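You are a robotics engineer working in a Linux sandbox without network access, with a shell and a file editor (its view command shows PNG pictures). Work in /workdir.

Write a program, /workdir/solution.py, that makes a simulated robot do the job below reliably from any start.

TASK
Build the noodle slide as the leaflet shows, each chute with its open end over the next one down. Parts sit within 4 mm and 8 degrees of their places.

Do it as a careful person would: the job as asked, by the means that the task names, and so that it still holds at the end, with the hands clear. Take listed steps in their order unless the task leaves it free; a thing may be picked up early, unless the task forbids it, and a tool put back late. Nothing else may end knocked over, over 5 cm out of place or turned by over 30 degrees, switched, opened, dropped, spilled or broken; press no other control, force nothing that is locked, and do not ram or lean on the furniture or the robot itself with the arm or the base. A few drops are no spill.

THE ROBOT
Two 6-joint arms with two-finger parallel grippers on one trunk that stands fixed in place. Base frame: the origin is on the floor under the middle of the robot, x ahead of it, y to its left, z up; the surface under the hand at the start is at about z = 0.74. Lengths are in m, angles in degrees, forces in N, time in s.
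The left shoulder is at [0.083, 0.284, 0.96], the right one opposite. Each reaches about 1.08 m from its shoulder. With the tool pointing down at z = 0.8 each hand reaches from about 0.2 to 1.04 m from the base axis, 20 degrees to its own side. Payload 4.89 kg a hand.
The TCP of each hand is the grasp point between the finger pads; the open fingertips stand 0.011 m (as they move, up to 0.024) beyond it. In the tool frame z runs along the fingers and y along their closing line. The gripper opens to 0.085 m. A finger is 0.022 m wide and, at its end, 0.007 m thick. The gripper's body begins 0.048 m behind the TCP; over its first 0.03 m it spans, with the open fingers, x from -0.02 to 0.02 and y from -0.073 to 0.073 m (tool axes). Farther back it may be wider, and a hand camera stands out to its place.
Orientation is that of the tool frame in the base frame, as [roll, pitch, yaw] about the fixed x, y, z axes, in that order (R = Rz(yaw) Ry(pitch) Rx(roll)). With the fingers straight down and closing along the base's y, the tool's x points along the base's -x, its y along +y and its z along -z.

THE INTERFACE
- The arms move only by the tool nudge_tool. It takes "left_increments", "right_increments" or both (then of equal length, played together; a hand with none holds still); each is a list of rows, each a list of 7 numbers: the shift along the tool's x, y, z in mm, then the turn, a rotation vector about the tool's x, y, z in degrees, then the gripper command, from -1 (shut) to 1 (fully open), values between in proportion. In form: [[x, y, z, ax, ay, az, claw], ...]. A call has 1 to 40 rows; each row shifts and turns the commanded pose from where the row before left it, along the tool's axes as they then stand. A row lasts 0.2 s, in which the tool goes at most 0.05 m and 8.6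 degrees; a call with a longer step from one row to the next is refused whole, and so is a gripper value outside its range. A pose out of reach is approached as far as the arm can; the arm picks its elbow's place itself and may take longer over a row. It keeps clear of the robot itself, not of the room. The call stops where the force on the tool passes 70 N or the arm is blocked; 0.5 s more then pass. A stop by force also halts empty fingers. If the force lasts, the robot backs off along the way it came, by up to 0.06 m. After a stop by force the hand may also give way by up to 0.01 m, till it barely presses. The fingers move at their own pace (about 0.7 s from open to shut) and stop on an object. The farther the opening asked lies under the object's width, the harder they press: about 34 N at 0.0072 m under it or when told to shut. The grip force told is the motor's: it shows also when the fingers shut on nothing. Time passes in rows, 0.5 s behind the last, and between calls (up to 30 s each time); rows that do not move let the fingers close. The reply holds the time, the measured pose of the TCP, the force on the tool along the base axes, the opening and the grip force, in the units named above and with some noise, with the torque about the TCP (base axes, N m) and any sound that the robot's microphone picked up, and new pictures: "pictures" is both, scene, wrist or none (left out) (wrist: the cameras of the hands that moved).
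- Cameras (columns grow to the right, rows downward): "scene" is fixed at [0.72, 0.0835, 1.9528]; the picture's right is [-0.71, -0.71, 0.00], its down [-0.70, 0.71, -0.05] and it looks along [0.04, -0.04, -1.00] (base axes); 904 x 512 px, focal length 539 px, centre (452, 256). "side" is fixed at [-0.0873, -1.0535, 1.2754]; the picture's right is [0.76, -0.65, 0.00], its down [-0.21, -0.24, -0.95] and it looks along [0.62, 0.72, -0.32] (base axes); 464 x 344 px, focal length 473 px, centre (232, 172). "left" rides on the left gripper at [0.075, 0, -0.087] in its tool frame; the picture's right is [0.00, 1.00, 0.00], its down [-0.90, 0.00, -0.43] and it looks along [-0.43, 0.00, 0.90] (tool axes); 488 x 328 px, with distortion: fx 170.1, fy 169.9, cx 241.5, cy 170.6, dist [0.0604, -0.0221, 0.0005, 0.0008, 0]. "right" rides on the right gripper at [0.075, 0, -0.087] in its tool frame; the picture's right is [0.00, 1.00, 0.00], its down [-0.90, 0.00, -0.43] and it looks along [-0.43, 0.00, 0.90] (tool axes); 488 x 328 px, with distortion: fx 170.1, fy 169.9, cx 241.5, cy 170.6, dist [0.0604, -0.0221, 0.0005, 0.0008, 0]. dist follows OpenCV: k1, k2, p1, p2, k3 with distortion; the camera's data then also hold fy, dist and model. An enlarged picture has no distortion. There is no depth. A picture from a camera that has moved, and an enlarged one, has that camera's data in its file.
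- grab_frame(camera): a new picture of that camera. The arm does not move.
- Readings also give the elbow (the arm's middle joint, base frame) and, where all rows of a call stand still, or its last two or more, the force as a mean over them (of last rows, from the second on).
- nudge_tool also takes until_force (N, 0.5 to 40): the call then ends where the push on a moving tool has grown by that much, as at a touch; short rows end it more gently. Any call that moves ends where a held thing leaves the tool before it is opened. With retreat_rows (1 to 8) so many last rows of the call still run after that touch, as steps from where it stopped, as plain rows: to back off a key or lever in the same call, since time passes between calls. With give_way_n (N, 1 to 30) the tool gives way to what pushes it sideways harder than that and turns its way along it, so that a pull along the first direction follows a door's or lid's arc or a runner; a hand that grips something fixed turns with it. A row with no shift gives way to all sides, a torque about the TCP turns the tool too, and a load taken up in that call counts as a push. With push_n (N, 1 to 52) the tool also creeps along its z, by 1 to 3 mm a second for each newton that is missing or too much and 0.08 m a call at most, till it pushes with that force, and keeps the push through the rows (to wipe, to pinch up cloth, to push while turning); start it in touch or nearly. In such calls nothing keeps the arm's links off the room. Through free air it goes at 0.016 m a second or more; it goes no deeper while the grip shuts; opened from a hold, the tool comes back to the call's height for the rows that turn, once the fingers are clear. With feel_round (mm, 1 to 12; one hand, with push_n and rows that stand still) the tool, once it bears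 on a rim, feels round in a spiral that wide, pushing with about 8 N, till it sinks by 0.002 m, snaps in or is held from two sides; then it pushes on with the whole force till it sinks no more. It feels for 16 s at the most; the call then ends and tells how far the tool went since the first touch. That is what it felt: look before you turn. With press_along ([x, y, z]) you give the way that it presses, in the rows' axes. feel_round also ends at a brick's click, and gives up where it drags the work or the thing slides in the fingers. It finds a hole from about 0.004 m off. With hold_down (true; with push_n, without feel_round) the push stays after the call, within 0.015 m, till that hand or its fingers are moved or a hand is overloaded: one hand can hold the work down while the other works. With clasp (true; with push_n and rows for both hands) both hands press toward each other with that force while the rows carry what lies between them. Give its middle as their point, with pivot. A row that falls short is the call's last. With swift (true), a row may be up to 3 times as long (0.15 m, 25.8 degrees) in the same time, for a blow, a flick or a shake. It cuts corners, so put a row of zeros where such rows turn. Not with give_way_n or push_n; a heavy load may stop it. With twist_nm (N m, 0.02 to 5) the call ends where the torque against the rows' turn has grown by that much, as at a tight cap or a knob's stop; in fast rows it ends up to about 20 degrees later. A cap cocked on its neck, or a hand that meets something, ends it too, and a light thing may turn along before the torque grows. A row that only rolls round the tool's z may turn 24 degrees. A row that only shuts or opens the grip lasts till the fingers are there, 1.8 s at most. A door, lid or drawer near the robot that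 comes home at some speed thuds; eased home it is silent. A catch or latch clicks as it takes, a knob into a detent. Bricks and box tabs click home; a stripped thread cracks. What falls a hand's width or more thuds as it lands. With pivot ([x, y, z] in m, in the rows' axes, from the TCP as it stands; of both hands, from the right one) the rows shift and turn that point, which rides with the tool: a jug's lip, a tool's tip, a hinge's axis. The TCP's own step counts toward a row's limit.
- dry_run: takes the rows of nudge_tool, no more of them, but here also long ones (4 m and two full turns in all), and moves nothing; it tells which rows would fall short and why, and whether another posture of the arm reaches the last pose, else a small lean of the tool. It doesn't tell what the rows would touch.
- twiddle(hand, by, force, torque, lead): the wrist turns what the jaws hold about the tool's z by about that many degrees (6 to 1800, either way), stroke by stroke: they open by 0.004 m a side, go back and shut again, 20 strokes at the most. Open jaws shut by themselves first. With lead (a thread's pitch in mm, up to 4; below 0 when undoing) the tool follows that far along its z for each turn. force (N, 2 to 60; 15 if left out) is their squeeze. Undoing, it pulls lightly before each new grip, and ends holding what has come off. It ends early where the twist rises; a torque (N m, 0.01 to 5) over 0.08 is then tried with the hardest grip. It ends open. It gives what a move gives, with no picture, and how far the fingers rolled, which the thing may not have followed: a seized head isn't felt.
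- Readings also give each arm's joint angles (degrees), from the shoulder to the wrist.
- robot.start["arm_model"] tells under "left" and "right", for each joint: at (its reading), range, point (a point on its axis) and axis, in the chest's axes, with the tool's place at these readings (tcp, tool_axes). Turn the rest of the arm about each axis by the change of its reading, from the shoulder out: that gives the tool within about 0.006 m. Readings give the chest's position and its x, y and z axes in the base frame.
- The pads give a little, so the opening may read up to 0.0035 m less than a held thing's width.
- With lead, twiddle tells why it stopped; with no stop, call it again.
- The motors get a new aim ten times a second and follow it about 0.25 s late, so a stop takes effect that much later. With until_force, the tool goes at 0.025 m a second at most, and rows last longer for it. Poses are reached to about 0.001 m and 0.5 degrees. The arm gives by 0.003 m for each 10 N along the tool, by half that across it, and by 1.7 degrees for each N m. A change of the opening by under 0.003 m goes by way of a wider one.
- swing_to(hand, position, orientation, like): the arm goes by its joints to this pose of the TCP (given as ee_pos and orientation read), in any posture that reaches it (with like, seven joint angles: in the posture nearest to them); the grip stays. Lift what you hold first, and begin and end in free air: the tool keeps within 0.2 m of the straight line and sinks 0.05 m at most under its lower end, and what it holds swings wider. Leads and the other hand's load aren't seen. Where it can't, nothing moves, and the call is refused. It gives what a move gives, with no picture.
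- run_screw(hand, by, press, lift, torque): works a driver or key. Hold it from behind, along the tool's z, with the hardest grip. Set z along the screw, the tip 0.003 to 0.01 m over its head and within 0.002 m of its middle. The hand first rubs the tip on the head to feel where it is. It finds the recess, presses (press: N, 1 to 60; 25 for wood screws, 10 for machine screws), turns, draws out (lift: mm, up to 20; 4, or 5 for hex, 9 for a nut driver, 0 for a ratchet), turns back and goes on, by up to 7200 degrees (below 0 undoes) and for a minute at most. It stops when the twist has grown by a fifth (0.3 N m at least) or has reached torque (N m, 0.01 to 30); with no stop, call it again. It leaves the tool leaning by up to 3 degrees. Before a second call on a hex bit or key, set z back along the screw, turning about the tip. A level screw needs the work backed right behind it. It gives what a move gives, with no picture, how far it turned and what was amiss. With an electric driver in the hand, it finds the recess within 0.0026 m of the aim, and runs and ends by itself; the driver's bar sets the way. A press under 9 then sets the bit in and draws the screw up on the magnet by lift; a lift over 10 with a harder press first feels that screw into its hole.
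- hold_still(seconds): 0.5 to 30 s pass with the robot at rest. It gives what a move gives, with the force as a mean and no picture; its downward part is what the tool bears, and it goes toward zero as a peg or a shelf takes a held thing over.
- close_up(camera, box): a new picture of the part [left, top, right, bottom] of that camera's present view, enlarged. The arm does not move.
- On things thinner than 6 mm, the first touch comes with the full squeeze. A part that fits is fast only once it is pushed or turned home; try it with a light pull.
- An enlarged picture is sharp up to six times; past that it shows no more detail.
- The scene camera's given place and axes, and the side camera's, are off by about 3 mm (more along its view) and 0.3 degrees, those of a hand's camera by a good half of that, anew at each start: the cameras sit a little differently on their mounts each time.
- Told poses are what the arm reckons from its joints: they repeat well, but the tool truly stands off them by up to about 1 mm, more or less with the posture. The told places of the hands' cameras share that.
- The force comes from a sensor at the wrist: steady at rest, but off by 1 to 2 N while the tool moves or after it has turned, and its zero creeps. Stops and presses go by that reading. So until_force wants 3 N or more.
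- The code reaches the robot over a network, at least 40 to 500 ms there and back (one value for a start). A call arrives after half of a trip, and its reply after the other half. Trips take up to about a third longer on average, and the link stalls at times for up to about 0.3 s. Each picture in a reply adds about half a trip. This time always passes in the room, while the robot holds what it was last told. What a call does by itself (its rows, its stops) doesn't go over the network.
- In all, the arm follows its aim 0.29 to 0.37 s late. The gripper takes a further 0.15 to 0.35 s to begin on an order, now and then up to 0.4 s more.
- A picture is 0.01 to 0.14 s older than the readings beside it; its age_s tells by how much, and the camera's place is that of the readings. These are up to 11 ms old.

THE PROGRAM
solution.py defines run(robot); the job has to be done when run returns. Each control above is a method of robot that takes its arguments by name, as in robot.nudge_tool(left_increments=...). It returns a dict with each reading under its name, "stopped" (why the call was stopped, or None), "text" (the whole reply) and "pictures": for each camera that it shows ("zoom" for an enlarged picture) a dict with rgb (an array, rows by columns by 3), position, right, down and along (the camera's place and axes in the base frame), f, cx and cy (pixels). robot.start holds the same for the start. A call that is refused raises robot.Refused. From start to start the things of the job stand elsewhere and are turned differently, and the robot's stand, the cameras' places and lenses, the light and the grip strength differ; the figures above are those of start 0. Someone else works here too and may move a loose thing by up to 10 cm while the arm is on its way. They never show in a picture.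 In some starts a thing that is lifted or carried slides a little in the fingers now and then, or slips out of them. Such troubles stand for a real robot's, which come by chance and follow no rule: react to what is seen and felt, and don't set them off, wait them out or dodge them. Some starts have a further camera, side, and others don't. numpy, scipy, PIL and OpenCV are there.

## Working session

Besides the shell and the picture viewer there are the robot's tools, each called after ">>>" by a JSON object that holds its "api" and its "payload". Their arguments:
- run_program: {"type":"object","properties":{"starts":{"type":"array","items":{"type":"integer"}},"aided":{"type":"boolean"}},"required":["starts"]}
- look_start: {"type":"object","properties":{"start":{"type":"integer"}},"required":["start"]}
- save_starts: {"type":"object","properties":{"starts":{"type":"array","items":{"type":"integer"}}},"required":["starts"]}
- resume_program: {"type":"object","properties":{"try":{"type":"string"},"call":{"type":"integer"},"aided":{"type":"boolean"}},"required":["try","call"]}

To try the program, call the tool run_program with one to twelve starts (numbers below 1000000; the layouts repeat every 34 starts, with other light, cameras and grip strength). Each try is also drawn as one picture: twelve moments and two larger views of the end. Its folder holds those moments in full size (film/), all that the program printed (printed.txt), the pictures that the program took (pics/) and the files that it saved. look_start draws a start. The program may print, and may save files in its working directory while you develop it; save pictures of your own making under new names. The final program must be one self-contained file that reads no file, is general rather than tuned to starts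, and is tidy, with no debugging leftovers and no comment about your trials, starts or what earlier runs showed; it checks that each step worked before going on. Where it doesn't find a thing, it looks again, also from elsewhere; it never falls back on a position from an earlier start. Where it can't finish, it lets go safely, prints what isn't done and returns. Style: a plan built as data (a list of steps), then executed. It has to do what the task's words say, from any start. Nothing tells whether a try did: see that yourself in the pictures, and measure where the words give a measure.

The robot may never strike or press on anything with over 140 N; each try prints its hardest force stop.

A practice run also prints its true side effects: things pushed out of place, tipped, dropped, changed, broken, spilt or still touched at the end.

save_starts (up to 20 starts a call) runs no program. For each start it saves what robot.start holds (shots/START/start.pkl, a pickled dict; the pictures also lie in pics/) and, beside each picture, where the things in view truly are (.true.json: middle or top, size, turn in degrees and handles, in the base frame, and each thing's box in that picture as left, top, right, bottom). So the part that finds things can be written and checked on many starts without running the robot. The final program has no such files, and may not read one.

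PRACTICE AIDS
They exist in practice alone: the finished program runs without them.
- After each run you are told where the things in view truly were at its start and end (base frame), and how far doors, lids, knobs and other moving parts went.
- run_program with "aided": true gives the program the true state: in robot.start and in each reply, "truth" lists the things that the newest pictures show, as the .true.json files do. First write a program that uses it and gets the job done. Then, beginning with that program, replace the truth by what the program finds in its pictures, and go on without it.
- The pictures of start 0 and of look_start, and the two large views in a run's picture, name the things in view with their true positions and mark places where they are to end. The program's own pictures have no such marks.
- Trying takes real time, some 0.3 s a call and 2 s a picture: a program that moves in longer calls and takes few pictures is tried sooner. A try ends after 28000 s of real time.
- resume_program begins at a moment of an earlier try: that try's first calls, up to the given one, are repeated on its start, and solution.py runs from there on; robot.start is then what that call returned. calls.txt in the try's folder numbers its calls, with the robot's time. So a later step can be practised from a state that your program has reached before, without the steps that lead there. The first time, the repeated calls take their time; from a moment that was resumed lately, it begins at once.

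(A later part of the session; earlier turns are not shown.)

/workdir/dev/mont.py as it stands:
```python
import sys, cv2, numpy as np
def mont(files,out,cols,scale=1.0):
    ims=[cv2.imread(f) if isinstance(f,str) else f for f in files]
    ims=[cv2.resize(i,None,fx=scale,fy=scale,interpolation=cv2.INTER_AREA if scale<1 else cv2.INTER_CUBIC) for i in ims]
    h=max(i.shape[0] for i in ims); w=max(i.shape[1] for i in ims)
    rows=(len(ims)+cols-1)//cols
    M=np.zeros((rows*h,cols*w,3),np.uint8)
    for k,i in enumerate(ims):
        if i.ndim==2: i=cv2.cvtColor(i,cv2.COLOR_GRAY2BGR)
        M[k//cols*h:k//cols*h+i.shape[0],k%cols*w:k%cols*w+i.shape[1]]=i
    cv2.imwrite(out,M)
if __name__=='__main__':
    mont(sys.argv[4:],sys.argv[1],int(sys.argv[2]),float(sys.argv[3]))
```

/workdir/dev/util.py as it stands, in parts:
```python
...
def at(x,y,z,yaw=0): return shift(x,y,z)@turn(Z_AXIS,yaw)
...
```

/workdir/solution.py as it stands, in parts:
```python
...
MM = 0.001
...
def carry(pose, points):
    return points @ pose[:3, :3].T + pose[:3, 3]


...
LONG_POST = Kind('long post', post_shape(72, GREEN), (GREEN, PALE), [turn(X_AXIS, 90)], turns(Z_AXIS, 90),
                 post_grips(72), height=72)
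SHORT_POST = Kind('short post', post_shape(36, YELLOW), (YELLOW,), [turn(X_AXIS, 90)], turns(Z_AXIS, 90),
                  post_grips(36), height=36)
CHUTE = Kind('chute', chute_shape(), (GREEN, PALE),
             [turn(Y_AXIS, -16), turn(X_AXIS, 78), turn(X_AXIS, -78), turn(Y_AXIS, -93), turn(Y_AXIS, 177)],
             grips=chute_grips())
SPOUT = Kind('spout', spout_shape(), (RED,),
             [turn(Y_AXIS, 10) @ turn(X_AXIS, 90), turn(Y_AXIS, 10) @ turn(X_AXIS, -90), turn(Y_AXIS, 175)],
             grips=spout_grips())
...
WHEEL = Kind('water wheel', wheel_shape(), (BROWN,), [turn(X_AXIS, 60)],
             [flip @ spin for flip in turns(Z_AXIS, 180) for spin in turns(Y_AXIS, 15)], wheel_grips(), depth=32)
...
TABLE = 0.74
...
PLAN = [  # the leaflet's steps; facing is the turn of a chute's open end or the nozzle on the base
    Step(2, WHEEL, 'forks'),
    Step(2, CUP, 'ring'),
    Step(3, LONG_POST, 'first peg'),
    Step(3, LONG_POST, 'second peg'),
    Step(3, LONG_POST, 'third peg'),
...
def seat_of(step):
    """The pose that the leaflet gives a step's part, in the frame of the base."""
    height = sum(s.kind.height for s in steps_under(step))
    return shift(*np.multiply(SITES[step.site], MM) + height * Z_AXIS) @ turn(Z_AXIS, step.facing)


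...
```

```bash
cd /workdir/dev && cat > ends3.py <<'E'
from util import *
# base | short posts | long posts | chutes | spout | wheel
D={167:"866 -34 -84|952 -91 850 5,842 -114 778 -174,932 105 922 6|932 105 868 96,911 -155 796 -82,953 -91 796 -174,942 14 868 -177,932 105 796 96,942 14 796 -175|915 -154 847 -174,952 -87 883 -85,842 -119 811 96,941 18 919 -85|933 89 953 -84|833 -26 782 -84",
168:"850 154 -85|919 292 922 95,936 96 850 95,825 75 778 -85|927 200 796 -175,936 96 796 5,893 32 796 -85,919 292 796 5,919 292 868 4,927 200 868 6|826 71 811 95,935 101 883 -85,898 33 847 -175,926 205 919 -85|921 276 953 -84|816 163 782 -85",
169:"849 -64 -90|928 69 922 -179,818 -141 778 0,930 -129 850 90|929 -23 796 90,928 69 796 180,930 -128 796 0,929 -23 868 1,882 -189 796 -90,928 69 868 1|818 -146 811 90,929 -19 919 -89,886 -189 847 -179,930 -125 883 -90|927 53 953 -90|818 -52 782 -89",
173:"836 68 -91|803 -9 778 180,917 200 922 180,915 3 850 88|916 108 868 89,915 3 796 -1,866 -57 796 90,916 108 796 0,917 200 868 90,917 200 796 179|803 -13 811 89,917 112 919 -91,871 -57 847 179,915 8 883 -92|917 183 953 -90|805 80 782 -91",
174:"833 -52 -90|912 81 922 -89,912 -117 850 91,801 -128 778 0|913 -116 796 -180,865 -176 796 91,912 81 868 -90,912 -11 796 -91,912 -11 868 1,913 81 796 -180|800 -132 811 90,912 -112 883 -89,870 -176 847 -180,912 -6 919 -90|912 65 953 -89|801 -40 782 -90",
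175:"850 50 -88|927 185 922 -88,820 -28 778 91,932 -13 850 -178|932 -13 796 2,927 184 868 -88,929 92 868 1,929 92 796 -178,885 -74 796 -177,927 184 796 92|820 -33 811 91,889 -74 847 -178,929 97 919 -88,931 -8 883 -88|927 168 953 -89|818 60 782 -88",
176:"876 -53 -91|955 -119 850 -91,842 -129 778 179,958 77 922 179|957 -14 796 -92,959 77 868 179,959 77 796 -1,955 -120 796 179,957 -14 868 0,905 -179 796 90|957 -10 919 -91,955 -115 883 -91,842 -134 811 89,909 -179 847 179|958 61 953 -92|843 -40 782 -91",
177:"830 2 -88|905 136 922 -89,801 -77 778 -178,913 -60 850 -88|866 -122 796 -87,905 136 796 2,912 -60 796 -87,908 44 796 2,905 136 868 -88,908 44 868 -88|801 -81 811 92,871 -122 847 -178,908 48 919 -87,912 -55 883 -88|905 120 953 -89|797 12 782 -88",
178:"850 -97 -89|929 36 922 1,819 -174 778 -180,931 -162 850 -180|930 -162 796 90,883 -222 796 92,929 36 796 1,930 -56 868 92,930 -57 796 0,928 36 868 1|887 -222 847 -179,819 -179 811 90,931 -157 883 -90,930 -52 919 -89|929 19 953 -89|818 -86 782 -90",
179:"852 -99 -92|938 30 922 178,817 -174 778 -92,930 -166 850 178|934 -61 868 88,930 -166 796 177,937 30 796 -2,937 31 868 178,879 -225 796 179,934 -61 796 -92|929 -162 883 -92,884 -225 847 178,816 -179 811 88,935 -57 919 -92|938 14 953 -91|820 -86 782 -92",
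180:"834 -151 -90|913 -216 850 91,802 -228 778 -90,913 -19 922 180|914 -216 796 90,914 -111 796 90,913 -19 868 91,866 -276 796 0,914 -111 868 90,914 -19 796 0|871 -276 847 180,802 -233 811 90,913 -212 883 -89,914 -107 919 -90|913 -35 953 -90|802 -138 782 -90",
181:"847 7 -87|919 144 922 -87,819 -73 778 3,930 -53 850 -87|886 -116 796 93,924 51 796 -176,919 143 868 -178,919 143 796 93,924 52 868 -86,930 -54 796 -176|891 -116 847 -177,819 -77 811 93,924 56 919 -86,930 -49 883 -87|920 127 953 -87|814 17 782 -86"}
for s,d in D.items():
    b,*groups=d.split('|'); x,y,yaw=map(float,b.split()); B=at(x*MM,y*MM,TABLE,yaw); worst=[0,0]; n=0
    for kind,g in zip((SHORT_POST,LONG_POST,CHUTE,SPOUT,WHEEL),groups):
        P=np.array([list(map(float,e.split())) for e in g.split(',')]); used=set()
        for st in [t for t in PLAN if t.kind is kind]:
            S=B@seat_of(st); m=carry(S,kind.shape.middle)/MM; k=np.linalg.norm(P[:,:3]-m,axis=1).argmin(); assert k not in used; used.add(k); n+=1
            per=360/len(kind.twins); e=(P[k,3]-yaw-st.facing+per/2)%per-per/2
            worst=[max(worst[0],np.linalg.norm(P[k,:3]-m)),max(worst[1],abs(e))]
    print(s,n,'worst %.1f mm %.0f deg'%tuple(worst))
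E
python3 ends3.py; python3 ends2.py 033 167=866,-34,-84 168=850,154,-85 169=849,-64,-90 173=836,68,-91 174=833,-52,-90 175=850,50,-88 176=876,-53,-91 177=830,2,-88 178=850,-97,-89 179=852,-99,-92 180=834,-151,-90 181=847,7,-87; cmp ../solution.py /tmp/final_v3.py && echo same
```

```text
167 15 worst 1.6 mm 3 deg
168 15 worst 1.5 mm 1 deg
169 15 worst 2.7 mm 1 deg
173 15 worst 2.1 mm 1 deg
174 15 worst 2.2 mm 1 deg
175 15 worst 2.2 mm 1 deg
176 15 worst 1.7 mm 1 deg
177 15 worst 1.6 mm 1 deg
178 15 worst 2.2 mm 1 deg
179 15 worst 1.7 mm 1 deg
180 15 worst 1.6 mm 1 deg
181 15 worst 1.6 mm 1 deg
167 cup 0.70 off 0.3 mm 0
168 cup 0.69 off 0.5 mm 0
169 cup 0.68 off 2.0 mm 0
173 cup 0.64 off 1.9 mm 0
174 cup 0.70 off 2.3 mm 0
175 cup 0.62 off 1.2 mm 0
176 cup 0.67 off 0.4 mm 0
177 cup 0.69 off 1.7 mm 0
178 cup 0.68 off 2.0 mm 0
179 cup 0.68 off 0.5 mm 0
180 cup 0.60 off 0.3 mm 0
181 cup 0.67 off 0.9 mm 0
same
```

View /workdir/dev/o.png

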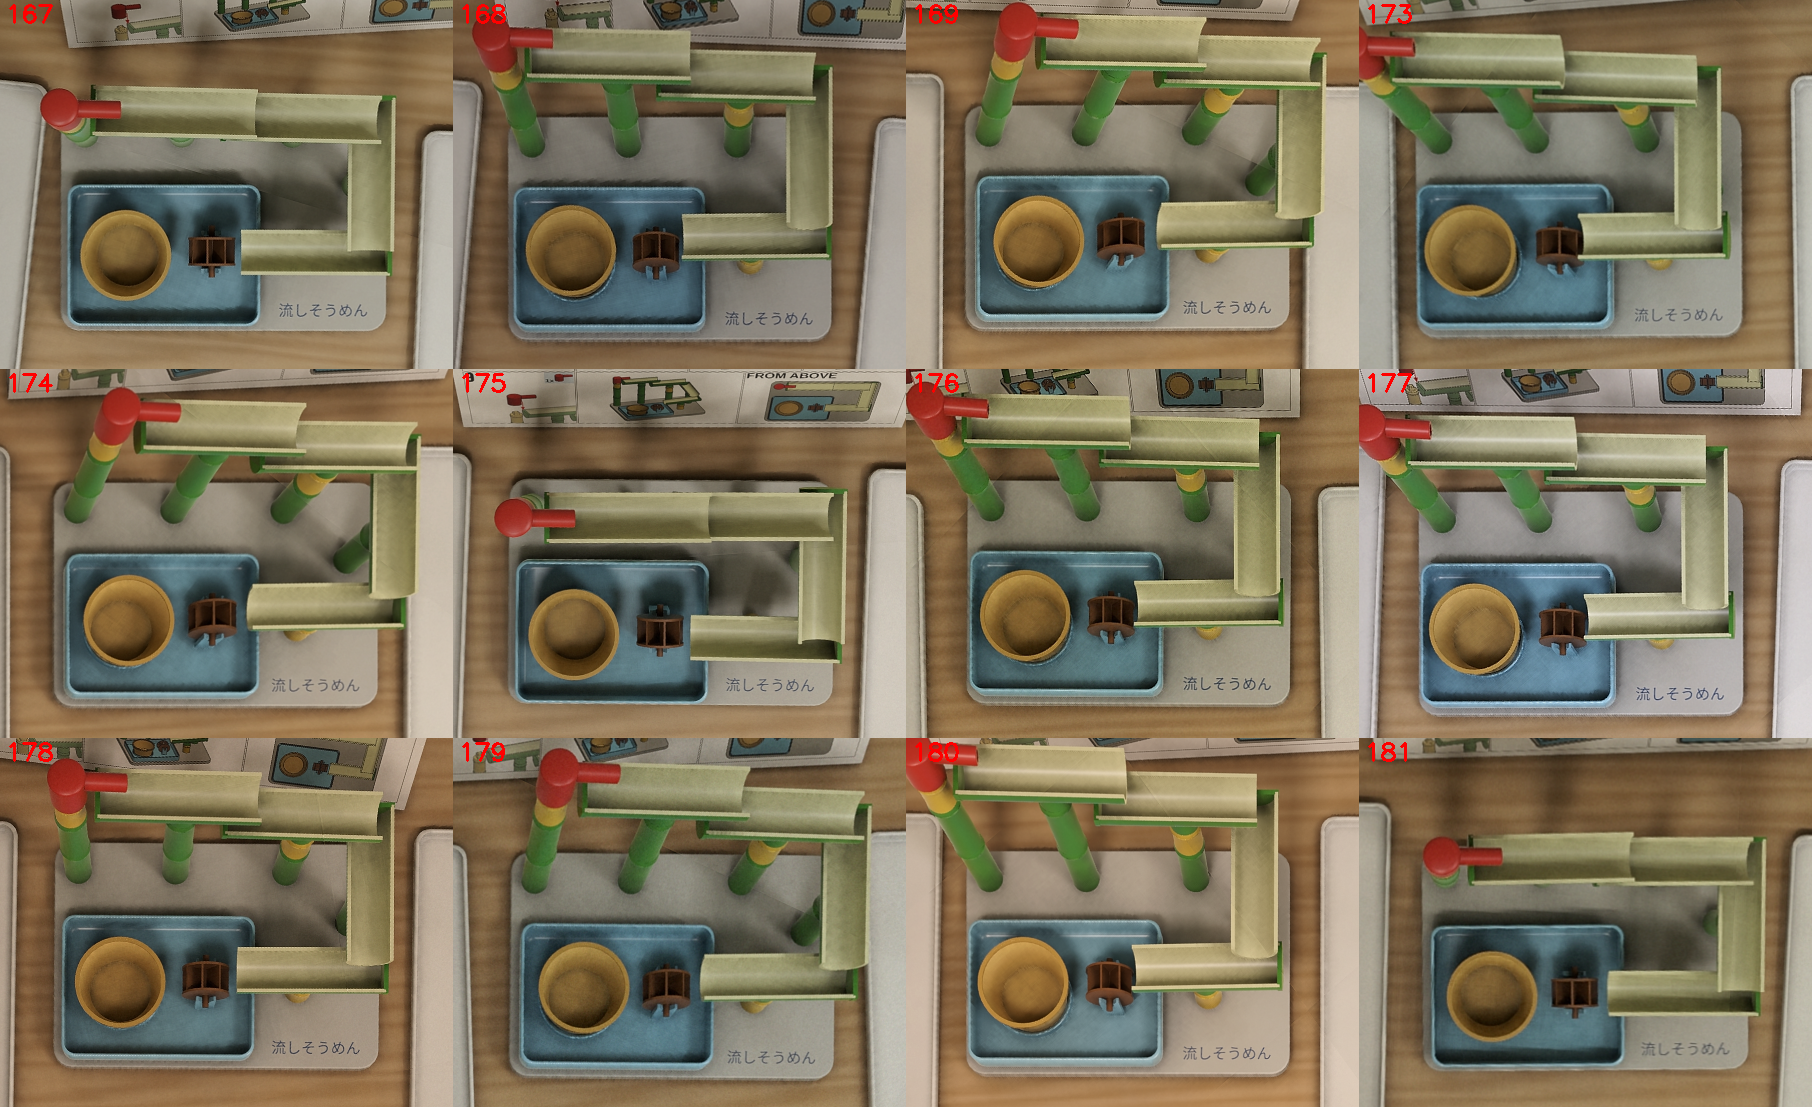

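View /workdir/runs/033_start174/film.png

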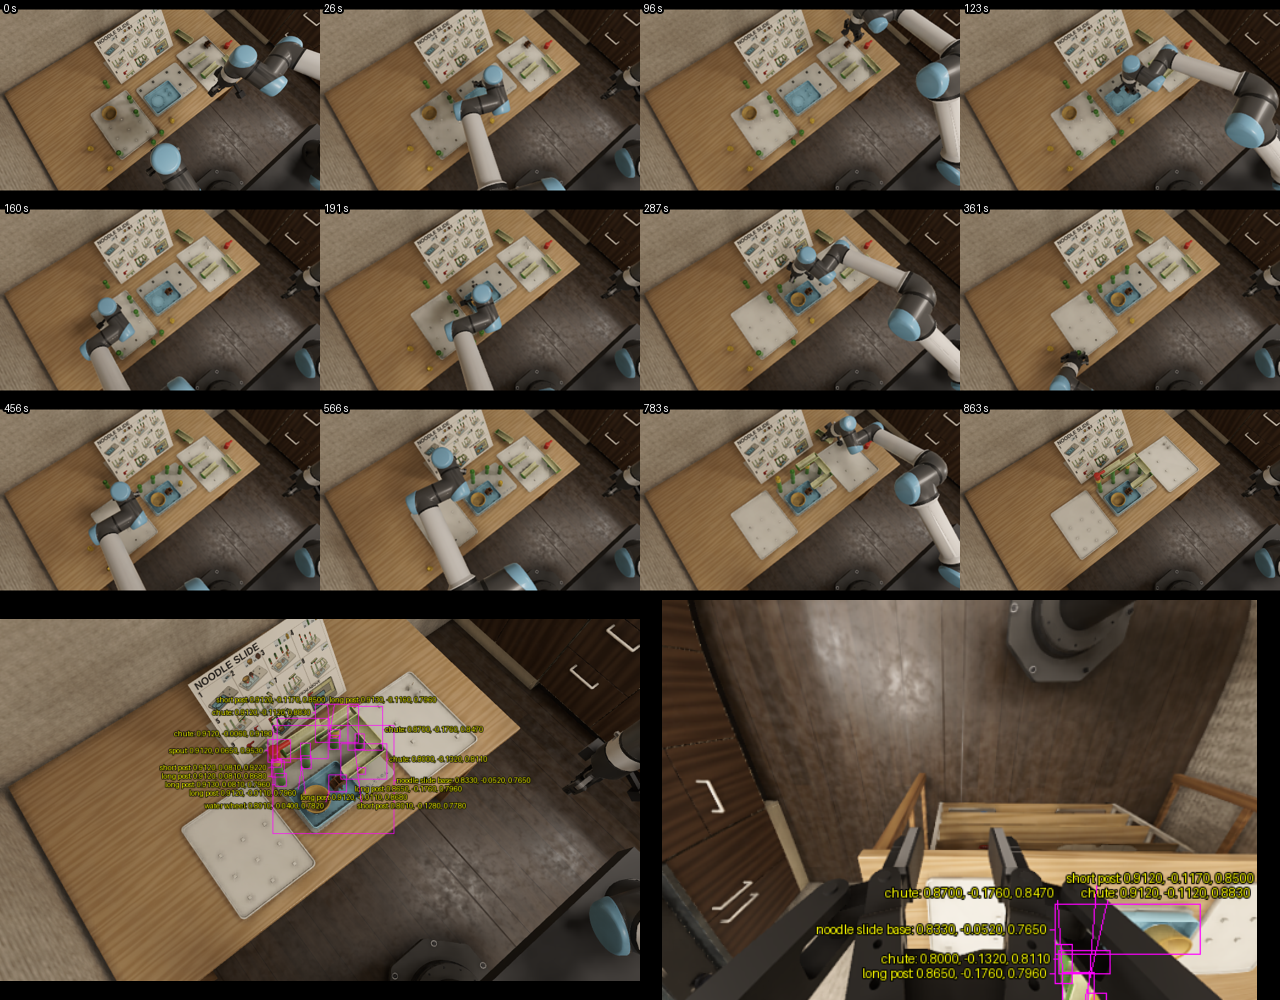

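```bash
cd /workdir; grep -nEi "truth|open\(|imwrite|imread|pickle|np\.load|np\.save|debug|todo|trial|start [0-9]|earlier run" solution.py; echo ---; grep -n "^import\|^from\|print(" solution.py; echo ---; sed -n 1,22p solution.py; tail -45 solution.py; python3 -m py_compile solution.py && echo ok
```

```text
1910:        for trials in ([np.eye(4)], [np.eye(4), *twists[:2]], shifts + twists[2:]):
1917:            if any(self.lower(arm, goal @ trial, depth) < 2.8 * MM for trial in trials):
---
7:import collections
8:import functools
9:import itertools
10:import math
12:import cv2
13:import numpy as np
14:from scipy.spatial import cKDTree
15:from scipy.spatial.transform import Rotation
2042:            print('Setback:', setback)
2092:        print(f'{type(trouble).__name__}: {trouble}')
2105:        print('Not done:', ', '.join(f'{step.kind.name} on the {step.site}' for step in job.to_do()))
---
"""Builds the noodle slide from its leaflet.

PLAN lists the leaflet's steps. The parts are found by fitting their shapes to the cameras' pictures. Each one is
measured from close by, carried to its seat, lowered under a force limit and checked in a picture. After any
setback the table is surveyed anew and the steps that are left are taken up again.
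"""
import collections
import functools
import itertools
import math

import cv2
import numpy as np
from scipy.spatial import cKDTree
from scipy.spatial.transform import Rotation

MM = 0.001
X_AXIS, Y_AXIS, Z_AXIS = np.eye(3)


class Setback(Exception):
    """Something did not go as planned; the job looks round and tries again."""
            self.put_away(arm)
        else:
            self.let_down(arm)

    def free_hands(self):
        """After a setback, set down what is held and draw the hands out from among the parts."""
        for arm in self.arms:
            if arm.load and arm.holds():
                self.put_away(arm)
            elif arm.load:
                self.recover_slip(arm)
            elif arm.way_out is not None:
                self.withdraw(arm)

    def attempt(self):
        """Take stock and build what is left; tells whether the slide was found complete."""
        self.free_hands()
        self.survey()
        if not self.to_do():
            return True
        self.clear_round_slide()
        for step in self.to_do():
            self.do(step)
        return False


def guarded(action, *arguments):
    """The result of an action, or None if it ran into trouble."""
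    try:
        return action(*arguments)
    except Exception as trouble:
        print(f'{type(trouble).__name__}: {trouble}')
        return None


def run(robot):
    job = Job(robot)
    most, vain = 0, 0
    while vain < PATIENCE and not guarded(job.attempt):
        most, vain = (len(job.built), 0) if len(job.built) > most else (most, vain + 1)
    guarded(job.free_hands)
    for arm in job.arms:
        guarded(job.park, arm)
    if job.to_do():
        print('Not done:', ', '.join(f'{step.kind.name} on the {step.site}' for step in job.to_do()))
ok
```

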